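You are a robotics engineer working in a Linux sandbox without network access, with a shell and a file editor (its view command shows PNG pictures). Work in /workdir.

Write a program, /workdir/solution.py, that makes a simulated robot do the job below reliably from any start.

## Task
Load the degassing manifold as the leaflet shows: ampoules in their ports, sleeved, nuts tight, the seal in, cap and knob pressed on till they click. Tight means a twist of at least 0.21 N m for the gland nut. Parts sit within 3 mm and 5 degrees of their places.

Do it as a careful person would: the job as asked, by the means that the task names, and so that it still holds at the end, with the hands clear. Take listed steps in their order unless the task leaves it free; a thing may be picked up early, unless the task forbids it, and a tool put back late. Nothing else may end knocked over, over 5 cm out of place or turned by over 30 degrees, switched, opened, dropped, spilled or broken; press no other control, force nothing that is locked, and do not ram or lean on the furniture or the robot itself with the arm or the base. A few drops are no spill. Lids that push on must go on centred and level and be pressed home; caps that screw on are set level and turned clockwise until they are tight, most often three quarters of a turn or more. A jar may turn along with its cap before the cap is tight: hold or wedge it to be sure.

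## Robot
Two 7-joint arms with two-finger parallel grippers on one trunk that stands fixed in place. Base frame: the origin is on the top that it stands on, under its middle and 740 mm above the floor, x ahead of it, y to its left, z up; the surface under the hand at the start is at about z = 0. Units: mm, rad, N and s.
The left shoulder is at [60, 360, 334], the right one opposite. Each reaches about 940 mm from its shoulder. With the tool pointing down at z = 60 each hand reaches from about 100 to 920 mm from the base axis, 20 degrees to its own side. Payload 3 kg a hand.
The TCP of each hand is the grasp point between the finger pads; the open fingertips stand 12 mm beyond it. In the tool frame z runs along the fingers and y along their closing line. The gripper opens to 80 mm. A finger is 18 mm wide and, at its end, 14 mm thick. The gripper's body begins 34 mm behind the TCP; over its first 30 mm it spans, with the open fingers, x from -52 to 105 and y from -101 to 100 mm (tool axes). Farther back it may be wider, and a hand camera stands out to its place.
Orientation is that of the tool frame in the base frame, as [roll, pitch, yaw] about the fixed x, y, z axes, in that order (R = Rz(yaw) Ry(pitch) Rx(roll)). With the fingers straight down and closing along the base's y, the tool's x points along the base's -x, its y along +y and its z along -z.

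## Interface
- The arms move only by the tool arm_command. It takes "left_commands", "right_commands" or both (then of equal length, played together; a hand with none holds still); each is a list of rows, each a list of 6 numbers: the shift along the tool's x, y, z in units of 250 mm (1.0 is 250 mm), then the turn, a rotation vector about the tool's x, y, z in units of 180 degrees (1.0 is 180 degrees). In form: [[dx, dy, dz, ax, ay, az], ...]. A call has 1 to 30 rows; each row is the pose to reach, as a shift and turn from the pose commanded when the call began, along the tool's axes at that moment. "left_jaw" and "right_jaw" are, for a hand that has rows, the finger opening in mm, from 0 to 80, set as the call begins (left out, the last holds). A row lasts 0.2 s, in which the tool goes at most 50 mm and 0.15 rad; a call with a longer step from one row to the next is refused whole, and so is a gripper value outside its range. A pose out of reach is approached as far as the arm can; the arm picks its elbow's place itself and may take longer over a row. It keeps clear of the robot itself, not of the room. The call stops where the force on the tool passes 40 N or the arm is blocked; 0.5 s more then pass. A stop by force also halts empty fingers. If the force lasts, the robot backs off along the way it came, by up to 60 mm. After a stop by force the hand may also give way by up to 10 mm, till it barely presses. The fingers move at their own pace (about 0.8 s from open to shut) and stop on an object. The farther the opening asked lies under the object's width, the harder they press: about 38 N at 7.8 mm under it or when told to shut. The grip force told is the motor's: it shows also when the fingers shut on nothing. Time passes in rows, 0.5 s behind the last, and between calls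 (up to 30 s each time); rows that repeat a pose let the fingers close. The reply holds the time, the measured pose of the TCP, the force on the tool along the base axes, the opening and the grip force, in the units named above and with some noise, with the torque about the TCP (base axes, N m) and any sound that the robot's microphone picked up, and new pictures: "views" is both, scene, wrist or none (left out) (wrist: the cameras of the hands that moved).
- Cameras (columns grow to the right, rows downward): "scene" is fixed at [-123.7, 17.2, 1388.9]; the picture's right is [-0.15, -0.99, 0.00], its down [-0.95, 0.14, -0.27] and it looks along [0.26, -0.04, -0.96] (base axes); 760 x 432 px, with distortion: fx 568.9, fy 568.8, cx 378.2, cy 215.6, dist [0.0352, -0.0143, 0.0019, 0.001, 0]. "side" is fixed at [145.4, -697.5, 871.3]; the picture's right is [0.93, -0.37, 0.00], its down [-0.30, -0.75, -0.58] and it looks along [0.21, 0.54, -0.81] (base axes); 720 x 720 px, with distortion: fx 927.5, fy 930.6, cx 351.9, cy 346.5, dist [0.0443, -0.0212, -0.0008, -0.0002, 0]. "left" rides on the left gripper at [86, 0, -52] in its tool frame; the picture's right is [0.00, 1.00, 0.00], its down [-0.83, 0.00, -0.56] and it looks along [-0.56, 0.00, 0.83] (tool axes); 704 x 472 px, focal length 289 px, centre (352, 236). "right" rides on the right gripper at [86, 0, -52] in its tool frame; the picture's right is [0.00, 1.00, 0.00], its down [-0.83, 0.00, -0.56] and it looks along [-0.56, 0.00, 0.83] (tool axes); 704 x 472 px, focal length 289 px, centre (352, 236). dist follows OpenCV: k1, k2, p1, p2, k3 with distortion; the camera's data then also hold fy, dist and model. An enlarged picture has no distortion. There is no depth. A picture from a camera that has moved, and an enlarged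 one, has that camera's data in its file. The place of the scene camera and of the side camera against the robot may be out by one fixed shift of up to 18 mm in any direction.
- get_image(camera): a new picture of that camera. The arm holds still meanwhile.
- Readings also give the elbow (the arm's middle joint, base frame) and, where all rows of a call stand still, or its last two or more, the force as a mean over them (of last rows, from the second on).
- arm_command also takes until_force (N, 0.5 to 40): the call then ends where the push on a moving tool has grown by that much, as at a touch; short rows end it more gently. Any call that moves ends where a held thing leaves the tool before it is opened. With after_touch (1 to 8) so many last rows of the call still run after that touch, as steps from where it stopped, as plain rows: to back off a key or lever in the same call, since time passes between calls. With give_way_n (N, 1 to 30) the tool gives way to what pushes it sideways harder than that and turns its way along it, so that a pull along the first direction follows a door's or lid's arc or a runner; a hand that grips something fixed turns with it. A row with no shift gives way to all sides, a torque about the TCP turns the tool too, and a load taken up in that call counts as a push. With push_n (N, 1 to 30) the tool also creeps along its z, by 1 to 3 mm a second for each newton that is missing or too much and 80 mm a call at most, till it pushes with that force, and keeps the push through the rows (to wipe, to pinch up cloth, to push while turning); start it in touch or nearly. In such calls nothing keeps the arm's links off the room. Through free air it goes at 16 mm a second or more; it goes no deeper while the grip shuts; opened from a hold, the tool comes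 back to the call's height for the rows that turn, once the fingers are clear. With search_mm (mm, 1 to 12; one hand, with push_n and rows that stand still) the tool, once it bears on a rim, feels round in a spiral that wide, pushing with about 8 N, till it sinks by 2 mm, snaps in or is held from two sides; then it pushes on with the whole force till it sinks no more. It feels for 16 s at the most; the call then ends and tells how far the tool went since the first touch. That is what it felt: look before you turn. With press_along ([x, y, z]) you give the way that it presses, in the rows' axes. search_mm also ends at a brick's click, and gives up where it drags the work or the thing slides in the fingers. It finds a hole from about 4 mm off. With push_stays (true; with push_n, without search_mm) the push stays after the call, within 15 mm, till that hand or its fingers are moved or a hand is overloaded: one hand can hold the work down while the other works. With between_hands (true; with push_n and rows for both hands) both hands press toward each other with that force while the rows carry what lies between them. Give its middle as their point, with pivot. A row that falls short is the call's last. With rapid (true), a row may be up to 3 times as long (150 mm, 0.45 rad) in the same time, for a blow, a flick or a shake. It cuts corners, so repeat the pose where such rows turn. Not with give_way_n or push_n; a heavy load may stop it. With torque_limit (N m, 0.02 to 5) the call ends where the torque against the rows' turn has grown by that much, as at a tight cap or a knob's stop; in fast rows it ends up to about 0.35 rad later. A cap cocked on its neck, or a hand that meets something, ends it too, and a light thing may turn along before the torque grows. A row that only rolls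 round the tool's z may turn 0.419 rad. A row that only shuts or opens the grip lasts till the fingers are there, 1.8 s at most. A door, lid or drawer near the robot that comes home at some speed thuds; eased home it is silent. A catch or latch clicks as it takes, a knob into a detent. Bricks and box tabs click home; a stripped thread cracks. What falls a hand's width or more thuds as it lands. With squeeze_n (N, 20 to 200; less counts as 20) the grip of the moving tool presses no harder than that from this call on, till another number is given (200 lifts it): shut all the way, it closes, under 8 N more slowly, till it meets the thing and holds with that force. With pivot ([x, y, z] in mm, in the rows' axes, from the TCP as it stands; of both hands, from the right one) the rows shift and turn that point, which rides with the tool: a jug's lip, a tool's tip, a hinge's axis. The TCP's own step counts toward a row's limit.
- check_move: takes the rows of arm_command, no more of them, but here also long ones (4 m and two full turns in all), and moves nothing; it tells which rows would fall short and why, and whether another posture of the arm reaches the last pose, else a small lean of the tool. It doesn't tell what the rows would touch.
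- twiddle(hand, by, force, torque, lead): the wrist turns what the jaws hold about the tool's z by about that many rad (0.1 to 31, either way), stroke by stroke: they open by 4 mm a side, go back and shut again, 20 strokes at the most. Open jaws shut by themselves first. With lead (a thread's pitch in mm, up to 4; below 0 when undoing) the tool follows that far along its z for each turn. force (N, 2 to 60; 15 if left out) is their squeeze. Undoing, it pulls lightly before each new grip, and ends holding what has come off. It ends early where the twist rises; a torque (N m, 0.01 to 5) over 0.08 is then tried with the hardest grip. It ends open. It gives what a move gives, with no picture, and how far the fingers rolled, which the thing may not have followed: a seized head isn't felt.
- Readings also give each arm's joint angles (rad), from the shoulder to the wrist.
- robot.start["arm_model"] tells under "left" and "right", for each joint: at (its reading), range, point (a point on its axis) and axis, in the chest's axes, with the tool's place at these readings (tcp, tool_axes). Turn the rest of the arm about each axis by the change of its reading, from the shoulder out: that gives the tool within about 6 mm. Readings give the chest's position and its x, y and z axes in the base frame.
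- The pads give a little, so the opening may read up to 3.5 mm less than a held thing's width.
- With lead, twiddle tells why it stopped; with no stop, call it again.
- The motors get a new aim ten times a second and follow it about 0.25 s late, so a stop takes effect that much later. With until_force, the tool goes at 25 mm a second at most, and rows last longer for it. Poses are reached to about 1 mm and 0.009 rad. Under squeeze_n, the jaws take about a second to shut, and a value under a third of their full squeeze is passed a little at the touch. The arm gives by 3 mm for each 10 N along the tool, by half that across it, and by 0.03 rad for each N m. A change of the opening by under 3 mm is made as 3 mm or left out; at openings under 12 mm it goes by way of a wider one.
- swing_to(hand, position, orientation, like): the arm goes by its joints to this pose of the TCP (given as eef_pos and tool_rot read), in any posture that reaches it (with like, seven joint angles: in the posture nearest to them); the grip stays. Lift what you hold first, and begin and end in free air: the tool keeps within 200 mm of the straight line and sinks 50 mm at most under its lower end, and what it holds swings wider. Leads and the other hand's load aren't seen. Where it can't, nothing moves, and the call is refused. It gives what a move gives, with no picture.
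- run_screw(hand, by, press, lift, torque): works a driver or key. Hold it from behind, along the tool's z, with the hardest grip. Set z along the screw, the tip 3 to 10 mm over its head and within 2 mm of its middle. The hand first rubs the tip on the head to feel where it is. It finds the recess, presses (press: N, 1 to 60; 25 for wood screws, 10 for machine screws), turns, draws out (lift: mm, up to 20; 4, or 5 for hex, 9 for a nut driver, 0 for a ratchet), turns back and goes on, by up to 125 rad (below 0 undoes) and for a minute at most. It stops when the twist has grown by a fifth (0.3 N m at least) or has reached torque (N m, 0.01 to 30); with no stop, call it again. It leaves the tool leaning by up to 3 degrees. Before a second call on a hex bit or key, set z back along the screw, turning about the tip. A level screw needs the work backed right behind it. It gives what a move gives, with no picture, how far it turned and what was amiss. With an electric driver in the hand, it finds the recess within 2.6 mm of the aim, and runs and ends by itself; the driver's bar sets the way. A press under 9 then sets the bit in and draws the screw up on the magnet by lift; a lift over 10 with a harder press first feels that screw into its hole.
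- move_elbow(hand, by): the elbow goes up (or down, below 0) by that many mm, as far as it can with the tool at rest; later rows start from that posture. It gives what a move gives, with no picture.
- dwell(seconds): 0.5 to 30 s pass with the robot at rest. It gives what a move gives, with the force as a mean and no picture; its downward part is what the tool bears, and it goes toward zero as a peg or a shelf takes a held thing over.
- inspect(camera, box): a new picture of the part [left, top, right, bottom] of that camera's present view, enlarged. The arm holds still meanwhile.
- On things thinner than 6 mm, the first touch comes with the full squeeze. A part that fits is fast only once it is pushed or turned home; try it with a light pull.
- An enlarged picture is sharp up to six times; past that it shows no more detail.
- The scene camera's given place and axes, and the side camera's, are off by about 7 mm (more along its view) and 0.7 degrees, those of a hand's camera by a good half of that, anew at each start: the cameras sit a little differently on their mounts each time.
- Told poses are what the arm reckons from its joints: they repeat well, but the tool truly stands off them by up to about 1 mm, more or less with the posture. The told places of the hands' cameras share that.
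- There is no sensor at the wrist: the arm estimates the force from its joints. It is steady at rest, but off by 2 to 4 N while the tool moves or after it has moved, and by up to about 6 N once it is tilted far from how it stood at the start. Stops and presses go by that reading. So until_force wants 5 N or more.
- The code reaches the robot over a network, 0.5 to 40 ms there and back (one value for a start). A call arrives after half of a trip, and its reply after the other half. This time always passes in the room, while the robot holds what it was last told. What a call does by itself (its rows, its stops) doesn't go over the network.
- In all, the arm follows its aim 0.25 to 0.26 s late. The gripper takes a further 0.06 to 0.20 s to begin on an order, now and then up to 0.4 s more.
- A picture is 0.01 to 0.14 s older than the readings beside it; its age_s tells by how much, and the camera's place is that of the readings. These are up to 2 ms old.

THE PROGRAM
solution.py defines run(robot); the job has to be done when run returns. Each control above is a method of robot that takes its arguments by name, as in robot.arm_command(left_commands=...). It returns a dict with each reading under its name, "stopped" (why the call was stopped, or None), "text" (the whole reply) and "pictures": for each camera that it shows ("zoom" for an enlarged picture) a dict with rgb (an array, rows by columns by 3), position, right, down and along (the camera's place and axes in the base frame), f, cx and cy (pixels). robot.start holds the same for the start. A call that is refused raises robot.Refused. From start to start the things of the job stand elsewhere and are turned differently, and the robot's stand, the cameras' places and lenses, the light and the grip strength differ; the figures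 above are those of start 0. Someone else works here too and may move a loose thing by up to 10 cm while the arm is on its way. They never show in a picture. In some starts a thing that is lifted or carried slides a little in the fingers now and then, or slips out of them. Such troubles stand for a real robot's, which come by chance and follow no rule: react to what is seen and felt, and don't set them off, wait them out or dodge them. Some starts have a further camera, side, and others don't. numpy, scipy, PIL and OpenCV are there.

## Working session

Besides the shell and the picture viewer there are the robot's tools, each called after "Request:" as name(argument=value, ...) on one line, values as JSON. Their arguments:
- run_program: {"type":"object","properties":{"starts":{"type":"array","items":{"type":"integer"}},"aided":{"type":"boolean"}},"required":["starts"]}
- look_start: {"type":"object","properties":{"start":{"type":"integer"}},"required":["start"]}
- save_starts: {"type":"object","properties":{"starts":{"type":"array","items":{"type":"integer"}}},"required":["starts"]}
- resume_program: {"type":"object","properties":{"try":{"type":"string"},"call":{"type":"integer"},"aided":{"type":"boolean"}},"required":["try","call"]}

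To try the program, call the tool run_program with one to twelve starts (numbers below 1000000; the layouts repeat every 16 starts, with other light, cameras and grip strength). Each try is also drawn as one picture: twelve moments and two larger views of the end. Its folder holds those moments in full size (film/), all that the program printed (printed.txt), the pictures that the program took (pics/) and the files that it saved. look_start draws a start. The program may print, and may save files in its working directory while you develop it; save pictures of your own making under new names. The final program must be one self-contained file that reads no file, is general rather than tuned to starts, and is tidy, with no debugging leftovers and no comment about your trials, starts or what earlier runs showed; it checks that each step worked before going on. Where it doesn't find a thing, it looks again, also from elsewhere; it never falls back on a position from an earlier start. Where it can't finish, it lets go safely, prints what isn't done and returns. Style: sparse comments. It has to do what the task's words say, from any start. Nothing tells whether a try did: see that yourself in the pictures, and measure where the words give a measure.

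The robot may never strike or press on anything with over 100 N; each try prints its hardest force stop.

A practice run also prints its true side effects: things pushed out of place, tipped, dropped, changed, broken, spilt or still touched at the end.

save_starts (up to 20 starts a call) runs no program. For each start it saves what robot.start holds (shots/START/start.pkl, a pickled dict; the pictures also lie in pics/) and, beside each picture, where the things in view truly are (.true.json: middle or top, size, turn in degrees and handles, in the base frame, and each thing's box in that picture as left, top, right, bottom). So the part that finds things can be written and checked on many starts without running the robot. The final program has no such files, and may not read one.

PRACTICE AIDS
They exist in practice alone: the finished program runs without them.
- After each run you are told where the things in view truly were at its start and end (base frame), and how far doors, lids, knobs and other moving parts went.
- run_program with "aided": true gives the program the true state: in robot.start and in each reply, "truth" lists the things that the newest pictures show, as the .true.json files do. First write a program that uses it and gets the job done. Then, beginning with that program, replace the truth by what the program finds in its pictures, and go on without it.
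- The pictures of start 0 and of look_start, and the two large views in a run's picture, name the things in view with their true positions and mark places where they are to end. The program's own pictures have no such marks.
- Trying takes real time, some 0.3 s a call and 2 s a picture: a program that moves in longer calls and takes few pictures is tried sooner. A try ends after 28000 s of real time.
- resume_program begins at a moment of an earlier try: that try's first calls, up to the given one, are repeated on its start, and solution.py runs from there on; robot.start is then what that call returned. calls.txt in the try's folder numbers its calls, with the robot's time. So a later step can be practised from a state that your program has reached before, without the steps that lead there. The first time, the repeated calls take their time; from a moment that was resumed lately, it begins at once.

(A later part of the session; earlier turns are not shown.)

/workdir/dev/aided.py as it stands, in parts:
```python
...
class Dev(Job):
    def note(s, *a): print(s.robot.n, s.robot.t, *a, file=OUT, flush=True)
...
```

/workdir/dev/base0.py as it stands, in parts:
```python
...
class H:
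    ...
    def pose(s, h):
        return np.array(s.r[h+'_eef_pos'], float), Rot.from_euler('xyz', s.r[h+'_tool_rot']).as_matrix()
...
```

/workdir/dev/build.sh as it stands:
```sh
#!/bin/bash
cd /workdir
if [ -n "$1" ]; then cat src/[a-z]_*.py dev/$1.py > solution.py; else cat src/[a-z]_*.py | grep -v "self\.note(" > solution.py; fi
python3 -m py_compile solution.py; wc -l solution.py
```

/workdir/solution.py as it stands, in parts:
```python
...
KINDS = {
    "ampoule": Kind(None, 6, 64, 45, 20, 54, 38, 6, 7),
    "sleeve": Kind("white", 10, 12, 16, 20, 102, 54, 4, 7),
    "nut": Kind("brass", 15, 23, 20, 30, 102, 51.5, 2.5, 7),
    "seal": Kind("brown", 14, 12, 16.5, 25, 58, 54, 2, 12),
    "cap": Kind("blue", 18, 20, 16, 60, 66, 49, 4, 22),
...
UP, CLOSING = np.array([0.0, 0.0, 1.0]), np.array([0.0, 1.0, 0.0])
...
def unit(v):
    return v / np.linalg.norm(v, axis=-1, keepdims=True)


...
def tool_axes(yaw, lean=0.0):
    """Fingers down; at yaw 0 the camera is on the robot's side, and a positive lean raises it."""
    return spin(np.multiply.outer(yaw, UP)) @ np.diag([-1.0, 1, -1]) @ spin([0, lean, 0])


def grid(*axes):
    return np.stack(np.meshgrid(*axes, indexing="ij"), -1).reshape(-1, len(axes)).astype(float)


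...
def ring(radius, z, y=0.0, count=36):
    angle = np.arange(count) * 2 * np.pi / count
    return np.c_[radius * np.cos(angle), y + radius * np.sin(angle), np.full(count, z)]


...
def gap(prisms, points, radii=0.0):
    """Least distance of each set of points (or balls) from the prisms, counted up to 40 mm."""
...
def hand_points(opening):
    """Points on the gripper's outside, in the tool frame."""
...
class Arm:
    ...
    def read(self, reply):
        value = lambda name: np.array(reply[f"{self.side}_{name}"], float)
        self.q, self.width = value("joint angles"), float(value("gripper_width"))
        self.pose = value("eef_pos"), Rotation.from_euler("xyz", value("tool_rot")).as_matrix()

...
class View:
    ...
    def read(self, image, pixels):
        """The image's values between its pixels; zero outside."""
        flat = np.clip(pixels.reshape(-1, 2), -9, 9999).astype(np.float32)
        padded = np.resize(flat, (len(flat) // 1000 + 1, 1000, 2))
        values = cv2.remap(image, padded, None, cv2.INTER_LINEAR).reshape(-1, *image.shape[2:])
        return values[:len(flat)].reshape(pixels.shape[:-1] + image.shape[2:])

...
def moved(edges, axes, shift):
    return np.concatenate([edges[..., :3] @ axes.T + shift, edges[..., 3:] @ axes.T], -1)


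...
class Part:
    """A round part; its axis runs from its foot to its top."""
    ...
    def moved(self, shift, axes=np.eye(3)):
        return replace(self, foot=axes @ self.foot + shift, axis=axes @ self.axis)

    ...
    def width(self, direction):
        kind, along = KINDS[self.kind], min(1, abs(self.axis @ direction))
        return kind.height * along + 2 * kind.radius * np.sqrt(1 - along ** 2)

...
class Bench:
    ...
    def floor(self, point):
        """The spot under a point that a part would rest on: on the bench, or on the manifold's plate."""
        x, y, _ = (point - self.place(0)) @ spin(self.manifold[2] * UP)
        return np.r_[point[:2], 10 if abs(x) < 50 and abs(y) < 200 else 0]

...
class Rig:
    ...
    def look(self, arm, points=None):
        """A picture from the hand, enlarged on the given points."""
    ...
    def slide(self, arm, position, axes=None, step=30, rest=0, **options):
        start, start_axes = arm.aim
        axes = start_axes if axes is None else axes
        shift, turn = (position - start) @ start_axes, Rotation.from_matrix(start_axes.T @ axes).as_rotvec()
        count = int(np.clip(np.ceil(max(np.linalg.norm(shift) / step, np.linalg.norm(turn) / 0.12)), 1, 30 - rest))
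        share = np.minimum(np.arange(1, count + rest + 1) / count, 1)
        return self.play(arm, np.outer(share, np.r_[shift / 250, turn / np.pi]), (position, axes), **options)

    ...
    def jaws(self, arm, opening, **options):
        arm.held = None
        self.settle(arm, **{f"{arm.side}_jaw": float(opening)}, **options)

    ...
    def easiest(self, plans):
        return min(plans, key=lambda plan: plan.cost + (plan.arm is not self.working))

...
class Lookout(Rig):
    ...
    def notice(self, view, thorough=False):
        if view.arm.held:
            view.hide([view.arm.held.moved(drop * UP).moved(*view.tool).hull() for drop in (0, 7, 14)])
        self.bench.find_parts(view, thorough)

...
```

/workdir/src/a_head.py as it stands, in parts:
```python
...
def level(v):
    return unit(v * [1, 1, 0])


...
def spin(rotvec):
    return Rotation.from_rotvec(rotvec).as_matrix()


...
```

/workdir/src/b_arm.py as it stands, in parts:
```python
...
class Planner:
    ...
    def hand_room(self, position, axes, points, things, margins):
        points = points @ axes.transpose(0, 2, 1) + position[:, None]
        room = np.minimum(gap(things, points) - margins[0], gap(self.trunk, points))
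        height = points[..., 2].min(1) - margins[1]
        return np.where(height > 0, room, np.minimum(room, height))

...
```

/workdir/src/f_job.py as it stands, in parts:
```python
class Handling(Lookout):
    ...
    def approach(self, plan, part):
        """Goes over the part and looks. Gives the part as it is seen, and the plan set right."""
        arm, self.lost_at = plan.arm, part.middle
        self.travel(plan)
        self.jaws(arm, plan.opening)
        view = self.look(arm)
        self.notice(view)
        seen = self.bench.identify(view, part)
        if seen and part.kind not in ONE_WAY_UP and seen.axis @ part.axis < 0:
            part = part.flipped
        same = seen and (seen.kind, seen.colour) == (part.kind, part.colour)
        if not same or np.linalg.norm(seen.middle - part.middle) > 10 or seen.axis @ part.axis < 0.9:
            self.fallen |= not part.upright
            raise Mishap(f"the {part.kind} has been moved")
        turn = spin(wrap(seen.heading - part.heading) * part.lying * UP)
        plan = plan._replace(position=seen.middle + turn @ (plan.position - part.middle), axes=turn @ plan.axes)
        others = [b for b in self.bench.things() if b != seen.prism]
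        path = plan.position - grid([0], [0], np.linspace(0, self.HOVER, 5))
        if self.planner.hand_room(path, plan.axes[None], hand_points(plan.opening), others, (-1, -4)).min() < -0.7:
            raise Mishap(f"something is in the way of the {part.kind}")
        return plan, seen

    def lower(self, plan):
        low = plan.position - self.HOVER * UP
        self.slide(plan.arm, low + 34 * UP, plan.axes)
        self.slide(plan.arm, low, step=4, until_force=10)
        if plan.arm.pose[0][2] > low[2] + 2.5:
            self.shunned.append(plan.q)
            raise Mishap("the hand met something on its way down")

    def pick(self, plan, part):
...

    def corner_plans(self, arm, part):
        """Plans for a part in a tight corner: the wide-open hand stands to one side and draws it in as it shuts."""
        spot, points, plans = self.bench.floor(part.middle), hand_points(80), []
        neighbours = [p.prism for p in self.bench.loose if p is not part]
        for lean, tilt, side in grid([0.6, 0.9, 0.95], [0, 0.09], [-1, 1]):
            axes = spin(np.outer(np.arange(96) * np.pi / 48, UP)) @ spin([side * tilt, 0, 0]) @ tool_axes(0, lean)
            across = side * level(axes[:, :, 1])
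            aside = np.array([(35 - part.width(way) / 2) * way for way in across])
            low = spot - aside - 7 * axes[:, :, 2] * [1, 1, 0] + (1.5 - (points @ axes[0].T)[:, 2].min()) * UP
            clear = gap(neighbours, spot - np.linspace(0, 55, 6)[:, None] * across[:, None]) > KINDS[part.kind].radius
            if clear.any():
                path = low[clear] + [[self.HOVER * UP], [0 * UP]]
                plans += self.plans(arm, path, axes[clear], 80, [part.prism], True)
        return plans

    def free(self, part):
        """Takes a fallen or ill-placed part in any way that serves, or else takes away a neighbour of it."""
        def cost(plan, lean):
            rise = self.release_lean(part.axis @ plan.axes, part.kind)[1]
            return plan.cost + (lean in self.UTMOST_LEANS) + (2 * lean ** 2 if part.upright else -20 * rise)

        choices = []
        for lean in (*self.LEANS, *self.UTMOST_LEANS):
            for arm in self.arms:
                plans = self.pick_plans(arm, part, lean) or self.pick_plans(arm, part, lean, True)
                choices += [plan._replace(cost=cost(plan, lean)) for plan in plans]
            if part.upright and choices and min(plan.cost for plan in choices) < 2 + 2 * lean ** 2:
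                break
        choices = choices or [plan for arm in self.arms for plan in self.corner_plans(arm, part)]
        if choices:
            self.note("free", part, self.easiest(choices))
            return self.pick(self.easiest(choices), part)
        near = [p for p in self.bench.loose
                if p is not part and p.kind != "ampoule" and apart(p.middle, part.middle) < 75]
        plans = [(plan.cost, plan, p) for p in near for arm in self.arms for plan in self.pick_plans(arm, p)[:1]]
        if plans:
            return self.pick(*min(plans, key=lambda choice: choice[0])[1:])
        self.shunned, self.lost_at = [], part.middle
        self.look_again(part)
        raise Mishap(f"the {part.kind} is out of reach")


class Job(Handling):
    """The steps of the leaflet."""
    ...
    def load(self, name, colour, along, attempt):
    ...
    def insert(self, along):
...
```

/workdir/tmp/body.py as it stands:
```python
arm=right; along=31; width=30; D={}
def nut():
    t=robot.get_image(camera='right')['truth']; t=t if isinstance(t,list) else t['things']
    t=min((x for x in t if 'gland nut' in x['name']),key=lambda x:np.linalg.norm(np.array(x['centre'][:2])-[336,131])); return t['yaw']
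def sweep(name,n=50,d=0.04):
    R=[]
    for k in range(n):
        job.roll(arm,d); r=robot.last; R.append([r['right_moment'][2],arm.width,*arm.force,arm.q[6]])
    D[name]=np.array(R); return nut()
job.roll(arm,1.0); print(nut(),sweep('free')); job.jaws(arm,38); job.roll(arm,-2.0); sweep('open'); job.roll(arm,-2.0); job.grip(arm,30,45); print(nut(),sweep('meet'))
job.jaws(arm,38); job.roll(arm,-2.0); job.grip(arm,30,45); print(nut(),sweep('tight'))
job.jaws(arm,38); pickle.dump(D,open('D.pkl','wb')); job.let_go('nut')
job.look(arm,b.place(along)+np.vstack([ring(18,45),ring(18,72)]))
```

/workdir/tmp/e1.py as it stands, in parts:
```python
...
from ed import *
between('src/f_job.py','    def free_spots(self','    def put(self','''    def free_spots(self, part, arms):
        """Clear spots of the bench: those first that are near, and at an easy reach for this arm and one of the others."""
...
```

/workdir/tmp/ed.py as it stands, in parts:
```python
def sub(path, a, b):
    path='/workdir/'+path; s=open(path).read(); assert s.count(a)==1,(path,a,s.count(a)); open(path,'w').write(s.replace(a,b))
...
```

```bash
cd /workdir && echo S66; awk '$1>=68 && $1<=180' runs/045_start66/out.txt | grep -v swing | cut -c1-230; echo S82;  awk '$1>=135 && $1<=148' runs/045_start82/out.txt | grep -v swing | cut -c1-230 | head -20
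```

```text
S66
73 101.5 approach <orange knob [57.8 98.1  0. ] [0. 0. 1.]> <orange knob [58.8 97.2  0. ] [0. 0. 1.]> <right cost 1.9 at [59. 97. 71.] z [ 0.  0. -1.] y [ 0.26 -0.97  0.  ] open 46.0>
78 108.3 picked <orange knob [-0.2 -0.  15.9] [ 0.  0. -1.]> 29.2
83 117.1 MISHAP clear_corners 0 the part slipped out of the fingers
83 117.1 gaze [466.4  -97.73  12.  ] 280 [('knob', 'orange')]
87 120.4 free <blue cap [228.7 418.3   0. ] [0. 0. 1.]> <right cost 2.2 at [231. 417.  71.] z [-0.35  0.26 -0.9 ] y [-0.61 -0.79  0.  ] open 52.0>
91 131.0 MISHAP clear_corners 1 the cap has been moved
91 131.0 gaze [241.64 421.32  12.  ] 280 [('cap', 'blue')]
94 136.4 free <white sleeve [134. 234.   0.] [0. 0. 1.]> <right cost 3.3 at [140. 233.  71.] z [-0.55  0.15 -0.83] y [0.26 0.97 0.  ] open 36.0>
98 142.9 approach <white sleeve [134. 234.   0.] [0. 0. 1.]> <white sleeve [133.8 233.2   0. ] [0. 0. 1.]> <right cost 3.3 at [139. 232.  71.] z [-0.55  0.15 -0.83] y [0.26 0.97 0.  ] open 36.0>
100 146.5 MISHAP clear_corners 2 the hand met something on its way down
101 147.8 free <white sleeve [133.8 233.2   0. ] [0. 0. 1.]> <right cost 3.2 at [137. 232.  71.] z [-0.55  0.15 -0.83] y [0.26 0.97 0.  ] open 36.0>
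105 152.7 approach <white sleeve [133.8 233.2   0. ] [0. 0. 1.]> <white sleeve [134.1 232.7   0. ] [0. 0. 1.]> <right cost 3.2 at [137. 232.  71.] z [-0.55  0.15 -0.83] y [0.26 0.97 0.  ] open 36.0>
110 159.8 picked <white sleeve [-7.4  0.  16. ] [ 0.56 -0.   -0.83]> 19.5
118 173.5 put <white sleeve [110.8 174.8   0. ] [0. 0. 1.]> <right cost 1.4 at [113. 173.  72.] z [-0.49  0.28 -0.83] y [0.5  0.87 0.  ] open 35.5>
118 173.5 free <white sleeve [ 52.6 490.5   0. ] [0. 0. 1.]> <left cost 4.8 at [ 53. 495.  71.] z [-0.   -0.78 -0.62] y [-1.  0.  0.] open 48.0>
124 187.9 approach <white sleeve [ 52.6 490.5   0. ] [0. 0. 1.]> <white sleeve [ 54.1 490.9   0. ] [0. 0. 1.]> <left cost 4.8 at [ 54. 496.  71.] z [-0.   -0.78 -0.62] y [-1.  0.  0.] open 48.0>
129 195.6 picked <white sleeve [-10.    0.   13.4] [ 0.79 -0.   -0.62]> 19.5
137 211.2 put <white sleeve [335.8 -50.2   0. ] [0. 0. 1.]> <left cost 1.2 at [336. -54.  71.] z [ 0.    0.78 -0.62] y [ 1. -0.  0.] open 35.5>
137 211.2 free <white sleeve [ 56.6 231.    0. ] [0. 0. 1.]> <left cost 5.0 at [ 57. 226.  71.] z [-0.1   0.78 -0.62] y [0.99 0.13 0.  ] open 48.0>
141 218.6 approach <white sleeve [ 56.6 231.    0. ] [0. 0. 1.]> <white sleeve [ 57.1 231.    0. ] [0. 0. 1.]> <left cost 5.0 at [ 58. 226.  71.] z [-0.1   0.78 -0.62] y [0.99 0.13 0.  ] open 48.0>
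146 226.2 picked <white sleeve [-9.5 -0.  13.9] [ 0.78  0.   -0.62]> 20.3
154 239.1 put <white sleeve [ 285.8 -100.2    0. ] [0. 0. 1.]> <left cost 0.8 at [ 286. -105.   71.] z [ 0.    0.78 -0.62] y [ 1. -0.  0.] open 36.3>
154 239.1 free <brown seal [151.8 437.9   0. ] [0. 0. 1.]> <left cost 5.8 at [157. 443.  71.] z [-0.55 -0.55 -0.62] y [-0.71  0.71  0.  ] open 56.0>
158 247.6 approach <brown seal [151.8 437.9   0. ] [0. 0. 1.]> <brown seal [152.4 437.4   0. ] [0. 0. 1.]> <left cost 5.8 at [158. 443.  71.] z [-0.55 -0.55 -0.62] y [-0.71  0.71  0.  ] open 56.0>
163 255.1 picked <brown seal [-8.4  0.  15.3] [ 0.79 -0.   -0.62]> 26.1
171 271.1 put <brown seal [ 460.8 -200.2    0. ] [0. 0. 1.]> <left cost 1.3 at [ 455. -204.   71.] z [ 0.68  0.39 -0.62] y [ 0.5  -0.87  0.  ] open 42.1>
171 271.1   again <blue cap [164.1 384.9   0. ] [0. 0. 1.]> missing []
171 271.1 gaze [164.06 384.86  10.  ] 190 []
177 283.5 MISHAP clear_corners 3 the cap is out of reach
177 283.5   again <blue cap [164. 384.   0.] [0. 0. 1.]> missing []
177 283.5 gaze [163.95 384.01  10.  ] 190 []
180 288.1 MISHAP clear_corners 4 the cap is out of reach
180 288.1   again <blue cap [163.9 384.2   0. ] [0. 0. 1.]> missing []
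180 288.1 gaze [163.93 384.19  10.  ] 190 []
S82
138 214.7 put <white sleeve [336.2 -50.2   0. ] [0. 0. 1.]> <left cost 1.2 at [336. -55.  71.] z [ 0.    0.78 -0.62] y [ 1. -0.  0.] open 35.5>
138 214.7 free <white sleeve [ 56.7 231.5   0. ] [0. 0. 1.]> <left cost 5.0 at [ 57. 227.  71.] z [-0.1   0.78 -0.62] y [0.99 0.13 0.  ] open 48.0>
142 221.3 MISHAP clear_corners 0 the sleeve has been moved
142 221.3   again <white sleeve [  7.3 249.9   0. ] [0. 0. 1.]> missing []
142 221.3 gaze [  7.32 249.87   6.  ] 190 []
147 232.8 MISHAP clear_corners 1 the sleeve is out of reach
147 232.8   again <white sleeve [  6.7 249.5   0. ] [0. 0. 1.]> missing []
147 232.8 gaze [  6.74 249.53   6.  ] 190 []
```

```bash
cd /workdir && ls dev tmp | tr '\n' ' '; echo; ls runs | sed 's/_start.*//' | uniq | tr '\n' ' '; echo; grep -l "check_move" runs/*/solution.py | tr '\n' ' '
```

```text
dev: aided.py base0.py build.sh kin0.py log.py logs.py mock.py mockall.sh mont.py probe1.py resume.py showlog.py vis0.py  tmp: R1.pkl R2.pkl a.png a0.png a0n.png a1.png a1n.png b.png b1.py b2.py body.py d1.py dbg.py dr1.py dr2.py dr3.py dr4.py dr5.py drift.py e1.py e2.py e3.py e4.py e5.py e6.py e7.py e8.py e9.py ed.py g1.py g2.py g3.pkl g3.py hs.py hs0.png hs1.png hs2.png inh.py k1.py ko.py ko2.py ko2.txt lint.py ly.py ly2.py m1.py m1.txt m2.py m3.py own.py pl.py rad.py rep66.py sc0.png sc1.png sc2.png sc3.png sum.sh sw.py sw2.py sw3.py truth.py v1.py v10.py v11.py v12.py v12b.py v13.py v14.py v15.py v2.py v3.py v4.py v45.py v5.py v6.py v7.py v8.py v9.py w.sh win.py 
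002 003 004 005 006 007 008 009 010 011 012 013 014 015 016 017 018 019 020 021 022 023 024 025 026 027 028 029 030 031 032 033 034 035 036 037 038 039 040 041 042 043 044 045 
runs/006_start4/solution.py runs/012_start8/solution.py runs/013_start8/solution.py runs/014_start8/solution.py runs/032_start42/solution.py runs/033_start42/solution.py runs/035_start42/solution.py 
```

```bash
cd /workdir && ls runs/045_start82/film runs/045_start82/pics | tr '\n' ' ' | cut -c1-1500; cat dev/resume.py
```

```text
runs/045_start82/film: 00_0s.png 01_21s.png 02_51s.png 03_73s.png 04_99s.png 05_128s.png 06_175s.png 07_219s.png 08_276s.png 09_342s.png 10_447s.png 11_540s.png  runs/045_start82/pics: 000_left.json 000_left.png 000_right.json 000_right.png 000_scene.json 000_scene.png 000_side.json 000_side.png 005_left.json 005_left.png 010_right.json 010_right.png 015_right.json 015_right.png 018_right.json 018_right.png 020_right.json 020_right.png 023_zoom.json 023_zoom.png 025_zoom.json 025_zoom.png 031_left.json 031_left.png 033_left.json 033_left.png 036_left.json 036_left.png 040_zoom.json 040_zoom.png 041_zoom.json 041_zoom.png 046_left.json 046_left.png 056_left.json 056_left.png 066_left.json 066_left.png 077_left.json 077_left.png 090_right.json 090_right.png 101_right.json 101_right.png 111_right.json 111_right.png 122_right.json 122_right.png 131_right.json 131_right.png 141_right.json 141_right.png 152_left.json 152_left.png 163_left.json 163_left.png 172_left.json 172_left.png 178_right.json 178_right.png 181_right.json 181_right.png 184_right.json 184_right.png 188_right.json 188_right.png 191_right.json 191_right.png 194_right.json 194_right.png 198_right.json 198_right.png 207_zoom.json 207_zoom.png 215_zoom.json 215_zoom.png 218_right.json 218_right.png 228_zoom.json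 228_zoom.png 235_zoom.json 235_zoom.png 238_right.json 238_right.png 248_zoom.json 248_zoom.png 255_zoom.json 255_zoom.png 259_right.json 259_right.png 268_zoom.json 268_zoom.png 276_zoom.json 276_zoom.png 28
"""usage: resume.py RUN CALL body.py  -> solution.py that continues from that call with the bench as last logged; body uses `job`."""
import sys,pickle,glob,base64,numpy as np
run,call,body=sys.argv[1],int(sys.argv[2]),open(sys.argv[3]).read()
L=pickle.load(open(f'/workdir/runs/{run}/log.pkl','rb')); e=next((e for e in L if e['n']>call),L[-1])
st=pickle.load(open(f"/workdir/shots/{int(run.split('start')[1])%16}/start.pkl",'rb'))
last={x['side']:x for x in L if x['n']<=e['n']}
state=dict(model=st['arm_model'],fix=e['fix'],loose=e['loose'],fitted=e['fitted'],arms={s:(x['mount'],x['cast']) for s,x in last.items()},step=e['step'],
           f={s:next(x['pic']['f'] for x in L if x['side']==s and x['by']=='calibrate') for s in last})
src=''.join(open(f).read() for f in sorted(glob.glob('/workdir/src/[a-z]_*.py')))+open('/workdir/dev/log.py').read()
src+=f'''
import base64
S=pickle.loads(base64.b64decode({base64.b64encode(pickle.dumps(state))!r}))
def run(robot):
    robot=Spy(robot); robot.start=dict(robot.start,arm_model=S['model'],pictures={{s:dict(rgb=np.zeros((472,704,3)),f=f) for s,f in S['f'].items()}})
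    job=Job(robot); b=job.bench; b.manifold,b.rack,b.leaflet=S['fix']; b.loose=[Part(*p) for p in S['loose']]; b.fitted=[Part(*p) for p in S['fitted']]
    for a in job.arms:
        a.mount,a.cast=S['arms'][a.side]
        if np.linalg.norm(a.pose[0]-a.parking.position)>30: job.working=a
    if S['step']: job.to_do=list(STEPS[STEPS.index(S['step'][0]):])
    try: body(job,robot)
    except Exception: print(traceback.format_exc()[-900:])
    pickle.dump(LOG,open('log.pkl','wb'))
def body(job,robot):
    b=job.bench; left,right=job.arms
'''+''.join('    '+l+'\n' for l in body.split('\n'))
open('/workdir/solution.py','w').write(src)
```

```bash
cd /workdir && for r in 032 033 035; do echo "== $r"; sed -n '/^def body/,$p' runs/${r}_start42/solution.py | cut -c1-220; head -c 2500 runs/${r}_start42/printed.txt; done; echo; cat tmp/ko2.py | head -40
```

```text
== 032
def body(job,robot):
    b=job.bench; left,right=job.arms
    import re
    arm=right; pts=hand_points(0); tips=pts[pts[:,2]==12]; base=np.array([60,360,0.]); out=level(np.array([129,264,0.])-base); R=[]
    p0,A0=arm.pose
    def row(p,A): return np.r_[(p-p0)@A0/250,Rotation.from_matrix(A0.T@A).as_rotvec()/np.pi].tolist()
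    first=True
    for lean in (0.7,0.8,0.88,0.95):
      for tilt in (-0.25,0,0.25):
        for yaw in (270,290,305,320,335):
            A=spin(np.radians(yaw)*UP)@spin([-tilt,0,0])@tool_axes(0.,lean); tip=tips[(tips@A.T)[:,2].argmin()]
            rs=150-1.7*np.arange(29); P=[base+r*out+10*UP-A@tip for r in rs]
            t=robot.r.check_move(right_commands=[row(P[0]+60*UP,A)]+[row(p,A) for p in P])['text']
            if first: print(t[:700]); first=False
            m=re.search(r'row (\d+)',t); k=int(m.group(1))-2 if m else 29
            model=job.planner.hand_room(np.array(P),A[None],pts,[],(0,-99)); km=np.argmax(np.r_[model,-1]<0)
            R.append((lean,tilt,yaw,k,km,P[min(max(k-1,0),28)],A,t))
            print(lean,tilt,yaw,round(150-1.7*(k-1)),round(150-1.7*(km-1)),end=' | ')
        print()
    pickle.dump(R,open('R.pkl','wb'))
    
right hand would fall short: row 2, 3, 4, 5, 6, 7, 8, 9, 10, 11, 12, 13, 14, 15, 16, 17, 18, 19, 20, 21, 22, 23, 24, 25, 26, 27, 28, 29, 30 (row 2: the arm would meet the robot's body; short by 31.0 mm and 0.0 rad; no clear posture reaches the last pose from here)
0.7 -0.25 270 152 152 | 0.7 -0.25 290 148 152 | 0.7 -0.25 305 143 145 | 0.7 -0.25 320 140 133 | 0.7 -0.25 335 133 130 | 
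0.7 0 270 131 128 | 0.7 0 290 140 135 | 0.7 0 305 143 136 | 0.7 0 320 147 140 | 0.7 0 335 152 145 | 
0.7 0.25 270 130 131 | 0.7 0.25 290 140 131 | 0.7 0.25 305 143 143 | 0.7 0.25 320 147 152 | 0.7 0.25 335 152 152 | 
0.8 -0.25 270 152 136 | 0.8 -0.25 290 136 130 | 0.8 -0.25 305 131 121 | 0.8 -0.25 320 130 123 | 0.8 -0.25 335 124 128 | 
0.8 0 270 123 116 | 0.8 0 290 130 119 | 0.8 0 305 131 119 | 0.8 0 320 135 123 | 0.8 0 335 140 130 | 
0.8 0.25 270 121 130 | 0.8 0.25 290 130 123 | 0.8 0.25 305 131 121 | 0.8 0.25 320 135 130 | 0.8 0.25 335 142 135 | 
0.88 -0.25 270 152 130 | 0.88 -0.25 290 126 119 | 0.88 -0.25 305 123 118 | 0.88 -0.25 320 119 121 | 0.88 -0.25 335 119 128 | 
0.88 0 270 116 116 | 0.88 0 290 121 118 | 0.88 0 305 123 118 | 0.88 0 320 126 123 | 0.88 0 335 131 130 | 
0.88 0.25 270 121 130 | 0.88 0.25 290 119 123 | 0.88 0.25 305 123 118 | 0.88 0.25 320 126 119 | 0.88 0.25 335 133 126 | 
0.95 -0.25 270 153 118 | 0.95 -0.25 290 118 118 | 0.95 -0.25 305 114 118 | 0.95 -0.25 320 114 121 | 0.95 -0.25 335 119 126 | 
0.95 0 270 111 116 | 0.95 0 290 113 118 | 0.95 0 305 114 118 | 0.95 0 320 118 121 | 0.95 0 335 123 128 | 
0.95 0.25 270 121 128 | 0.95 0.25 290 114 121 | 0.95 0.25 305 114 118 | 0.95 0.25 320 118 118 | 0.95 0.25 335 124 118 | 
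== 033
def body(job,robot):
    b=job.bench; left,right=job.arms
    import re
    arm=right; base=np.array([60,360,0.]); R=[]
    p0,A0=arm.pose
    def row(p,A): return np.r_[(p-p0)@A0/250,Rotation.from_matrix(A0.T@A).as_rotvec()/np.pi].tolist()
    def probe(direction,z,A,r0,dr):
        out=np.array([np.cos(np.radians(direction)),np.sin(np.radians(direction)),0]); P=[base+(r0-dr*k)*out+z*UP for k in range(29)]
        t=robot.r.check_move(right_commands=[row(P[0]+30*UP+20*out,A)]+[row(p,A) for p in P])['text']
        m=re.search(r'row (\d+)',t); k=int(m.group(1))-2 if m else 29
        R.append((k,P[min(max(k-1,0),28)],A,t)); return '%3.0f%s'%(r0-dr*(k-1),'' if "robot's body" in t and k>0 else '?')
    for direction in (-90,-70,-54,-35):
        print('tip',direction,[probe(direction,z,tool_axes(np.radians(direction),1.35),135,2.5) for z in (15,30,60,90,120,150,180,220)])
    for lean in (0.6,0.9,1.0,1.1):
        for z in (20,45,75): print(lean,z,[probe(-54,z,tool_axes(np.radians(yaw),lean),165 if lean>0.7 else 190,2.5) for yaw in (260,285,306,330,355)])
    pickle.dump(R,open('R.pkl','wb'))
    
tip -90 ['140?', '140?', '140?', '140?', '140?', '140?', '140?', '140?']
tip -70 [' 78', '118', '118', '118', '118', '115', ' 80?', '100?']
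tip -54 [' 78', '118', '118', '118', '118', '115', ' 80?', ' 72?']
tip -35 [' 78', '118', '118', '118', '118', '115', ' 80?', ' 70?']
0.6 20 ['142', '155', '155', '155', '142']
0.6 45 ['142', '155', '155', '155', '142']
0.6 75 ['150?', '120?', '120?', '122?', '142']
0.9 20 ['170?', '128', '125', '128', '128']
0.9 45 ['168?', '125', '122', '128', '128']
0.9 75 ['168?', '122', '118', '122', '128']
1.0 20 ['170?', '118', '112', '118', '122']
1.0 45 ['170?', '122', '118', '122', '122']
1.0 75 ['170?', '122', '118', '122', '122']
1.1 20 ['170?', '108', '102', '108', '118']
1.1 45 ['170?', '122', '118', '122', '122']
1.1 75 ['170?', '122', '118', '122', '122']
== 035
def body(job,robot):
    b=job.bench; left,right=job.arms
    part=next(p for p in b.loose if p.kind=='sleeve' and abs(p.foot[1]-264)<6); print(part,b.manifold)
    def cand(yaw,lean,off,short):
        A=tool_axes(np.radians(yaw),lean); z=1.5-(hand_points(80)@A.T)[:,2].min(); t=level(A[:,1]); t=t*np.sign(t[0])
        return part.foot*[1,1,0]+z*UP-short*level(A[:,2])-off*t,A
    p,A=cand(322,.9,26,4)
    pl=job.plans(right,[p+90*UP],A[None],80,(),True) or job.plans(right,[p+120*UP],A[None],80,(),True); print(pl[:1])
    job.travel(pl[0]); job.jaws(right,80)
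    P0,A0=right.aim
    for c in [(322,.9,26,4),(330,.9,26,4),(314,.9,26,4),(306,.9,26,4),(322,.95,26,4),(314,.95,26,4),(306,.95,26,4),(322,.9,28,2),(322,.85,26,4),(335,.85,28,2),(340,.9,28,2),(350,.9,28,2)]:
        p,A=cand(*c); rows=[np.r_[(p+h*UP-P0)@A0/250,Rotation.from_matrix(A0.T@A).as_rotvec()/np.pi].tolist() for h in np.arange(60,-1,-5)]
        r=robot.check_move(right_commands=rows); print(c,np.round(p),r['text'].replace('\n',' ')[:230])
    
<white sleeve [130.6 265.9   0. ] [0. 0. 1.]> [235.82 199.84   0.  ]
[<right cost 2.7 at [118. 243. 136.] z [-0.62  0.48 -0.62] y [0.62 0.79 0.  ] open 80>]
(322, 0.9, 26, 4) [118. 243.  16.] every row is in reach
(330, 0.9, 26, 4) [121. 241.  16.] right hand would fall short: row 1, 2, 3, 4, 5, 6, 7, 8, 9, 10, 11, 12, 13 (row 1: the arm would meet the robot's body; short by 53.0 mm and 0.122 rad; another posture of the arm reaches the last pose)
(314, 0.9, 26, 4) [115. 245.  16.] every row is in reach
(306, 0.9, 26, 4) [112. 247.  16.] right hand would fall short: row 8, 9, 10, 11, 12, 13 (row 8: the arm would meet the robot's body; short by 3.0 mm and 0.0 rad; no clear posture reaches the last pose from here; it does with the tool turned by [0.087, 0.209, 0.14]
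(322, 0.95, 26, 4) [118. 243.  18.] every row is in reach
(314, 0.95, 26, 4) [115. 245.  18.] every row is in reach
(306, 0.95, 26, 4) [112. 247.  18.] every row is in reach
(322, 0.9, 28, 2) [115. 243.  16.] right hand would fall short: row 1, 2, 3, 4, 5, 6, 7, 8, 9, 10, 11, 12, 13 (row 1: the arm would meet the robot's body; short by 45.0 mm and 0.0 rad; another posture of the arm reaches the last pose)
(322, 0.85, 26, 4) [118. 243.  16.] right hand would fall short: row 8, 9, 10, 11, 12, 13 (row 8: the arm would meet the robot's body; short by 4.0 mm and 0.0 rad; no clear posture reaches the last pose from here; it does with the tool turned by [0.017, 0.227, 0.14]
(335, 0.85, 28, 2) [121. 240.  16.] right hand would fall short: row 1, 2, 3, 4, 5, 6, 7, 8, 9, 10, 11, 12, 13 (row 1: the arm would meet the robot's body; short by 56.0 mm and 0.227 rad; another posture of the arm reaches the last pose)
(340, 0.9, 28, 2) [123. 239.  16.] right hand would fall short: row 1, 2, 3, 4, 5, 6, 7, 8, 9, 10, 11, 12, 13 (row 1: the arm would meet the robot's body; short by 58.0 mm and 0.297 rad; another posture of the arm reaches the last pose)
(350, 0.9, 28, 2) [128. 238.  16.] right hand would fall short: row 1, 2, 3, 4, 5, 6, 7, 8, 9, 10, 11, 12, 13 (row 1: the arm would meet the robot's body; short by 59.0 mm and 0.471 rad; another posture of the arm reaches the last pose)

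import sys; sys.path.insert(0,'/workdir/dev')
from logs import *
g=types.SimpleNamespace(**code()); base=np.array([60,360,0.]); D=[]
for r in pickle.load(open('/workdir/tmp/R1.pkl','rb')):
    if 0<r[3]<29 and "robot's body" in r[7]: D.append((r[5],r[6],1.7,g.level(np.array([129,264,0.])-base),0))
for k,p,A,t in pickle.load(open('/workdir/tmp/R2.pkl','rb')):
    if 0<k<29 and "robot's body" in t: D.append((p,A,2.5,g.level(p-base),0))
def cand(yaw,lean,off,short):
    A=g.tool_axes(np.radians(yaw),lean); z=1.5-(g.hand_points(80)@A.T)[:,2].min(); t=g.level(A[:,1]); t=t*np.sign(t[0])
    return np.array([130.6,265.9,0])+z*g.UP-short*g.level(A[:,2])-off*t,A
for c in [(322,.9,26,4),(322,.9,28,2),(330,.9,26,4),(322,.95,26,4),(314,.9,26,4)]:
    p,A=cand(*c); D.append((p+60*g.UP,A,0,g.level(p-base),80))
for c in [(314,.9,26,4),(306,.9,26,4),(306,.95,26,4),(322,.85,26,4)]:
    p,A=cand(*c); D.append((p,A,0,g.level(p-base),80))
for p,A,dr,out,op in D:
    pts=g.hand_points(op); Q=pts@A.T+p+dr/2*out; r=np.hypot(Q[:,0]-60,Q[:,1]-360); r[(Q[:,2]<25)|(Q[:,2]>148)]=999; i=r.argmin()
    print(round(r[i],1),'dir',round(np.degrees(np.arctan2(Q[i,1]-360,Q[i,0]-60))),'z',round(Q[i,2]),np.round(pts[i]).astype(int),op,end=' | ')
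```

```bash
cd /workdir && ls runs/045_start82/pics | grep png | tail -12 | tr '\n' ' '; python3 - <<'EOF'
import pickle,cv2,numpy as np
out=[]
for run,ns in (('045_start82',(141,144,146)),('045_start66',(176,179))):
    L=pickle.load(open(f'/workdir/runs/{run}/log.pkl','rb'))
    print(run,[(e['n'],e['by']) for e in L if min(ns)-3<=e['n']<=max(ns)+3])
    for e in L:
        if min(ns)<=e['n']<=max(ns)+1: out.append(cv2.imdecode(e['pic']['rgb'],1)[...,::-1])
out=out[:2]+out[-2:]
cv2.imwrite('/workdir/tmp/a.png',np.vstack([np.hstack(out[:2]),np.hstack(out[2:4])]))
EOF
```

```text
364_right.png 381_right.png 385_right.png 389_right.png 393_right.png 396_right.png 399_right.png 402_right.png 406_right.png 410_right.png 413_right.png 416_right.png 045_start82 [(142, 'approach'), (147, 'gaze')]
045_start66 [(177, 'gaze'), (180, 'gaze')]
```

```bash
cd /workdir && python3 - <<'EOF'
import cv2,numpy as np
f=['runs/045_start82/pics/172_left.png','runs/045_start82/pics/178_right.png']
import glob,pickle
out=[]
for run,ns in (('045_start82',(142,147)),('045_start66',(177,180))):
    L=pickle.load(open(f'/workdir/runs/{run}/log.pkl','rb'))
    for e in L:
        if e['n'] in ns: out.append(cv2.imdecode(e['pic']['rgb'],1)[...,::-1])
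cv2.imwrite('/workdir/tmp/a.png',np.vstack([np.hstack(out[:2]),np.hstack(out[2:4])]))
EOF
```

```text
(no output)
```

View /workdir/tmp/a.png

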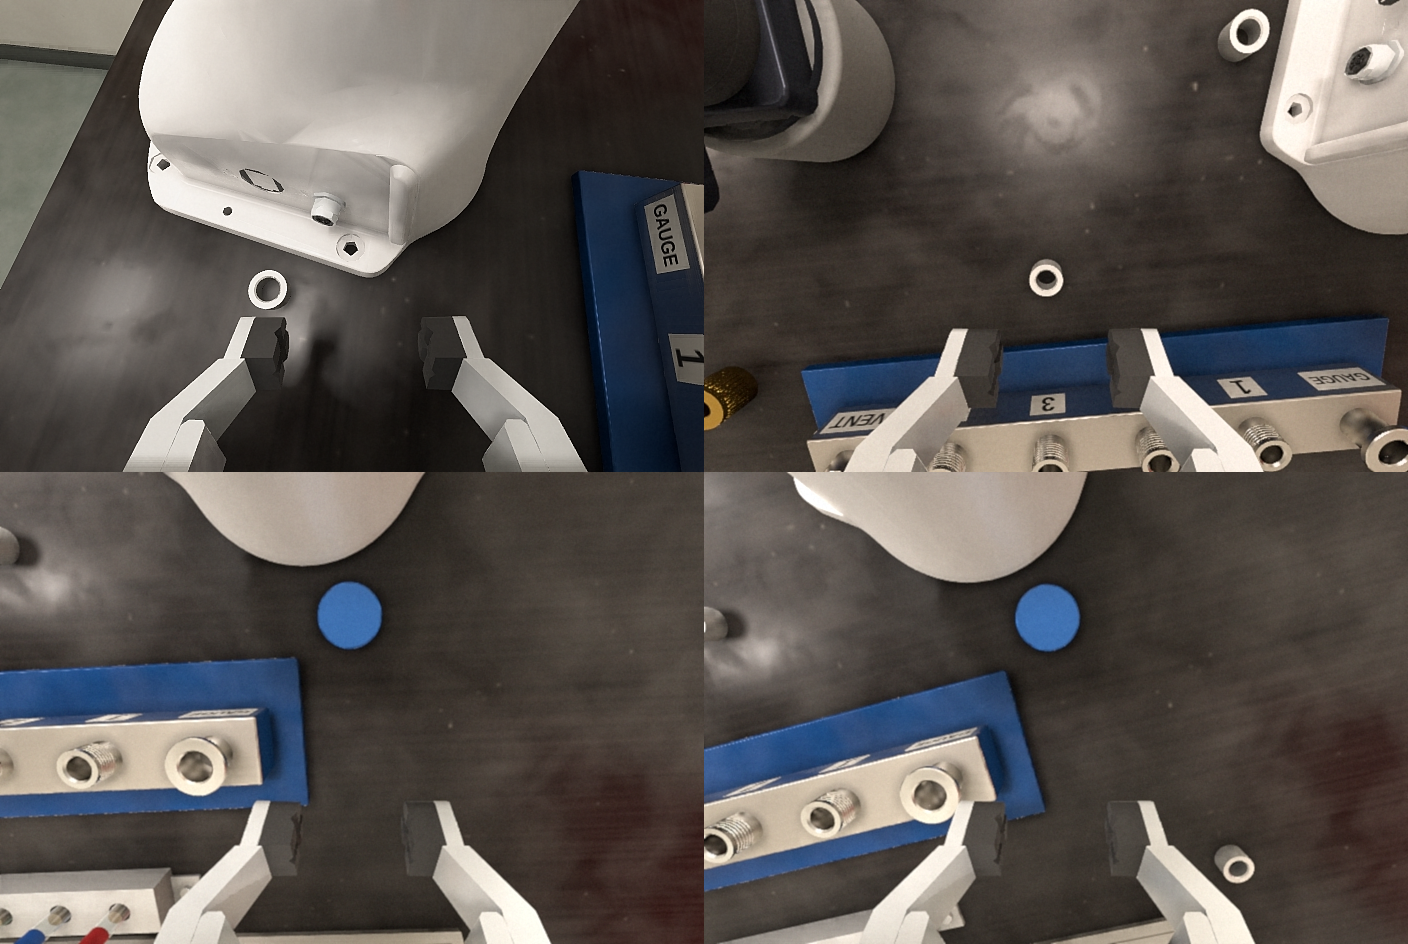

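```bash
cd /workdir && cp -r src /tmp/src_v5 && cat > tmp/e3.py <<'EOF'
import sys; sys.path.insert(0,'/workdir/tmp')
from ed import *
F='src/f_job.py'
between(F,'    def corner_plans(self','    def free(self','''    def ways_out(self, part):
        """Shifts along the bench that take a part into the open, the best first."""
        things = [b for b in self.bench.things() if b != part.prism] + self.planner.trunk
        spot, shifts = self.bench.floor(part.middle) + 5 * UP, ring(45, 0, count=24)
        now, then = gap(things, spot[None]), gap(things, spot + shifts[:, None])
        between = gap(things, spot + np.linspace(0, shifts, 8, axis=1))
        clear = between > min(now, KINDS[part.kind].radius + 3) - 0.5
        middle = gap(things, spot + shifts[:, None] / 2)
        return shifts[clear][np.argsort(-(then + middle)[clear])]

    def drag_plans(self, part, shift):
        """Plans to set the shut fingers on a part's top, in its middle or nearer its rim, and draw it by shift."""
        points, plans = hand_points(0), []
        top = part.middle + (part.width(UP) / 2 + 2) * UP
        for lean, outward in grid([0, 0.6, 0.85, 0.95, 1.05], [0, 0.4]):
            axes = tool_axes(np.arange(48) * np.pi / 24, lean)
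            touch = top + outward * KINDS[part.kind].radius * unit(shift) - axes @ [-9 * np.sign(lean), 0, 12]
            path = [touch + self.HOVER * UP, touch - 3 * UP, touch + shift - 3 * UP, touch + shift + self.HOVER * UP]
            for arm in self.arms:
                found = self.plans(arm, path, axes, 0, [part.prism]) or self.plans(arm, path, axes, 0, [part.prism], True)
                plans += [plan._replace(cost=plan.cost + 3 * outward) for plan in found[:1]]
        return plans

    def drag(self, plan, part, shift):
        plan, part = self.approach(plan, part)
        arm = plan.arm
        self.jaws(arm, 0, squeeze_n=20)
        self.lower(plan)
        self.slide(arm, arm.aim[0] - 7 * UP, step=1, until_force=7)
        self.note("touch", arm.pose[0] - plan.position + self.HOVER * UP, self.robot.last[arm.side + "_ft_force"])
        self.slide(arm, arm.aim[0] - 1.5 * UP, rest=1)
        self.note("press", arm.pose[0] - plan.position + self.HOVER * UP, self.robot.last[arm.side + "_ft_force"])
        self.slide(arm, arm.aim[0] + shift, step=4, until_force=25)
        self.note("drawn", arm.pose[0] - plan.position + self.HOVER * UP, self.robot.last[arm.side + "_ft_force"])
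        self.slide(arm, plan.position + shift, step=14)
        self.jaws(arm, 44)
        self.bench.loose = [p.moved(shift) if p is part else p for p in self.bench.loose]
        self.fallen = True
        self.notice(self.look(arm), True)

''')
sub(F,'''        choices = choices or [plan for arm in self.arms for plan in self.corner_plans(arm, part)]
''','')
sub(F,'''            return self.pick(self.easiest(choices), part)
''','''            return self.pick(self.easiest(choices), part)
        for shift in self.ways_out(part)[:6]:
            choices = self.drag_plans(part, shift)
            if choices:
                self.note("drag", part, shift, self.easiest(choices), self.easiest(choices).q)
                return self.drag(self.easiest(choices), part, shift)
''')
sub(F,'''        self.jaws(arm, plan.opening)
        view = self.look(arm)''','''        self.jaws(arm, plan.opening or 44)
        view = self.look(arm)''')
sub(F,"points, plans = hand_points(0), []\n        top = part.middle + (part.width(UP) / 2 + 2) * UP","top, plans = part.middle + (part.width(UP) / 2 + 2) * UP, []")
EOF
python3 tmp/e3.py && bash dev/build.sh log && cat > tmp/rep.py <<'EOF'
import sys,pickle,types,time,os,numpy as np
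os.makedirs('/tmp/rep',exist_ok=True); os.chdir('/tmp/rep')
G={}; exec(compile(open('/workdir/solution.py').read(),'solution.py','exec'),G); g=types.SimpleNamespace(**G)
def state(run,n):
    L=pickle.load(open(f'/workdir/runs/{run}/log.pkl','rb')); e=next((e for e in L if e['n']>=n),L[-1])
    class R: start=pickle.load(open(f"/workdir/shots/{int(run.split('start')[1])%16}/start.pkl",'rb')); Refused=Exception; n=t=0
    j=g.Job(R); b=j.bench; b.manifold,b.rack,b.leaflet=e['fix']; b.loose=[g.Part(*p) for p in e['loose']]; b.fitted=[g.Part(*p) for p in e['fitted']]
    for a in j.arms:
        if a.side==e['side']: j.working=a; a.q=e['q']; a.pose=a.aim=e['pose']; a.width=e['width']; a.held=e['held'] and g.Part(*e['held'])
        else: a.q=a.parking.q; a.pose=a.aim=(a.parking.position,a.parking.axes)
    return j
def near(j,x,y): return min(j.bench.loose,key=lambda p:np.hypot(p.middle[0]-x,p.middle[1]-y))
if __name__=='__main__':
  for run,n,x,y in (('045_start66',180,164,384),('045_start82',150,7,250),('045_start138',282,128,264),('045_start138',84,128,264)):
    j=state(run,n); p=near(j,x,y); print(p); W=j.ways_out(p); print(np.round(W[:,:2]).astype(int).tolist())
    for s in W[:3]:
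        t=time.time(); P=sorted(j.drag_plans(p,s),key=lambda p:p.cost); print(s,len(P),P[:2],round(time.time()-t,1))
EOF
python3 tmp/rep.py
```

```text
1704 solution.py
<blue cap [164. 384.   0.] [0. 0. 1.]>
[[43, 12], [39, 22], [32, 32], [23, 39], [45, 0], [12, 43], [0, 45], [43, -12], [-12, 43]]
[43.47 11.65  0.  ] 0 [] 1.0
[38.97 22.5   0.  ] 0 [] 1.0
[31.82 31.82  0.  ] 0 [] 1.0
<white sleeve [  6.7 249.5   0. ] [0. 0. 1.]>
[[0, -45], [-12, -43], [12, -43], [-23, -39], [23, -39], [32, -32], [-32, -32], [39, -23], [-39, -22], [43, -12], [-43, -12], [45, 0], [-45, 0]]
[ -0. -45.   0.] 1 [<left cost 5.7 at [  4. 242.  83.] z [ 0.58  0.58 -0.58] y [ 0.71 -0.71  0.  ] open 0>] 2.3
[-11.65 -43.47   0.  ] 2 [<left cost 5.6 at [  3. 242.  83.] z [ 0.58  0.58 -0.58] y [ 0.71 -0.71  0.  ] open 0>, <right cost 6.7 at [  2. 244.  83.] z [ 0.75  0.31 -0.58] y [ 0.38 -0.92  0.  ] open 0>] 2.3
[ 11.65 -43.47   0.  ] 6 [<left cost 4.5 at [ 10. 240.  83.] z [-0.33  0.8  -0.5 ] y [0.92 0.38 0.  ] open 0>, <left cost 5.0 at [  9. 244.  83.] z [-0.33  0.8  -0.5 ] y [0.92 0.38 0.  ] open 0>] 2.2
<white sleeve [127.7 263.3   0. ] [0. 0. 1.]>
[[12, -43], [0, -45], [-12, -43], [23, -39], [-23, -39], [32, -32], [-32, -32], [39, -23], [-39, -22], [32, 32], [43, -12], [45, 0], [39, 22], [43, 12], [23, 39], [-43, -12], [-45, 0]]
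[ 11.65 -43.47   0.  ] 0 [] 1.1
[ -0. -45.   0.] 0 [] 1.1
[-11.65 -43.47   0.  ] 0 [] 1.1
<white sleeve [129.3 264.2   0. ] [0. 0. 1.]>
[[23, -39], [12, -43], [32, -32], [39, -23], [32, 32], [0, -45], [43, -12], [39, 22], [23, 39], [43, 12], [-43, -12], [-45, 0]]
[ 22.5  -38.97   0.  ] 0 [] 1.1
[ 11.65 -43.47   0.  ] 0 [] 1.1
[ 31.82 -31.82   0.  ] 0 [] 1.1
```

```bash
cd /workdir && cat > tmp/dz.py <<'EOF'
import sys; sys.path.insert(0,'/workdir/tmp')
from rep import *
UP=g.UP
def explore(j,p):
    things=[b for b in j.bench.things() if b!=p.prism]; pts=g.hand_points(0); r=g.KINDS[p.kind].radius; out=[]
    top=p.middle+p.width(UP)/2*UP; radial=g.level(p.middle-j.arms[0].shoulder)
    W=j.ways_out(p)/45
    for lean in (0.6,0.85,0.95,1.05,1.15):
      for tilt in (0,-.15,.15):
        A=g.spin(np.outer(np.arange(48)*np.pi/24,UP))@g.spin([tilt,0,0])@g.tool_axes(0,lean)
        tip=np.array([-9,0,12.]); 
        low=(pts[pts[:,2]==12]@A[0].T)[:,2].min()-(A[0]@tip)[2]
        for off in (0,.4,.7):
            T=top+off*r*radial-A@tip-low*UP
            room=np.minimum(j.planner.hand_room(T+3*UP,A,pts,things,g.WORK),j.planner.hand_room(T-1*UP,A,pts,things,g.WORK))
            k=room>0
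            if not k.any(): continue
            for L in (20,30,45):
                best=(-9,)
                for w in W:
                    e=np.minimum.reduce([room[k],j.planner.hand_room(T[k]+L*w-UP,A[k],pts,things,g.WORK),j.planner.hand_room(T[k]+L*w+55*UP,A[k],pts,things,g.TRAVEL)])
                    if e.max()>0 and w@radial>.4 and e.max()>best[0]: best=(round(e.max(),1),np.flatnonzero(k)[e.argmax()]*7.5,np.round(w[:2],1))
                if best[0]>0: out.append((lean,tilt,off,L,*best))
    return out
if __name__=='__main__':
  for run,n,x,y in (('045_start66',180,164,384),('045_start138',282,128,264),('045_start138',84,128,264)):
    j=state(run,n); p=near(j,x,y); print(p); o=explore(j,p); print(len(o))
    for r in sorted(o,key=lambda r:(r[2],-r[4]))[:7]+sorted(o,key=lambda r:-r[4])[:5]: print('  ',*r)
EOF
python3 tmp/dz.py
```

```text
<blue cap [164. 384.   0.] [0. 0. 1.]>
21
   1.05 0 0.7 20 3.0 30.0 [1.  0.3]
   1.05 0 0.7 30 3.0 30.0 [1.  0.3]
   1.05 0 0.7 45 3.0 30.0 [1.  0.3]
   1.15 0 0.7 20 2.7 37.5 [ 1.  -0.3]
   1.15 0 0.7 30 2.7 37.5 [ 1.  -0.3]
   1.15 0 0.7 45 2.7 37.5 [ 1.  -0.3]
   1.05 -0.15 0.7 20 2.6 30.0 [ 1.  -0.3]
   1.05 0 0.7 20 3.0 30.0 [1.  0.3]
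   1.05 0 0.7 30 3.0 30.0 [1.  0.3]
   1.05 0 0.7 45 3.0 30.0 [1.  0.3]
   1.15 0 0.7 20 2.7 37.5 [ 1.  -0.3]
   1.15 0 0.7 30 2.7 37.5 [ 1.  -0.3]
<white sleeve [127.7 263.3   0. ] [0. 0. 1.]>
6
   0.85 0.15 0.4 20 0.8 330.0 [-0.5 -0.9]
   0.85 0.15 0.4 30 0.8 330.0 [-0.5 -0.9]
   0.85 0.15 0.4 45 0.8 330.0 [-0.5 -0.9]
   0.85 0.15 0.7 20 0.2 330.0 [-0.5 -0.9]
   0.85 0.15 0.7 30 0.2 330.0 [-0.5 -0.9]
   0.85 0.15 0.7 45 0.2 330.0 [-0.5 -0.9]
   0.85 0.15 0.4 20 0.8 330.0 [-0.5 -0.9]
   0.85 0.15 0.4 30 0.8 330.0 [-0.5 -0.9]
   0.85 0.15 0.4 45 0.8 330.0 [-0.5 -0.9]
   0.85 0.15 0.7 20 0.2 330.0 [-0.5 -0.9]
   0.85 0.15 0.7 30 0.2 330.0 [-0.5 -0.9]
<white sleeve [129.3 264.2   0. ] [0. 0. 1.]>
11
   0.95 0.15 0 20 2.1 300.0 [-0. -1.]
   0.95 0.15 0 45 1.1 292.5 [-0. -1.]
   0.95 0.15 0.4 45 1.9 292.5 [-0. -1.]
   0.95 0.15 0.4 20 1.0 300.0 [-0. -1.]
   0.85 0.15 0.4 20 0.3 330.0 [-0. -1.]
   0.85 0.15 0.4 30 0.3 330.0 [-0. -1.]
   0.85 0.15 0.4 45 0.3 330.0 [-0. -1.]
   0.95 0.15 0.7 45 2.5 292.5 [-0. -1.]
   0.95 0.15 0 20 2.1 300.0 [-0. -1.]
   0.95 0.15 0.4 45 1.9 292.5 [-0. -1.]
   0.95 0.15 0 45 1.1 292.5 [-0. -1.]
   0.95 0.15 0.4 20 1.0 300.0 [-0. -1.]
```

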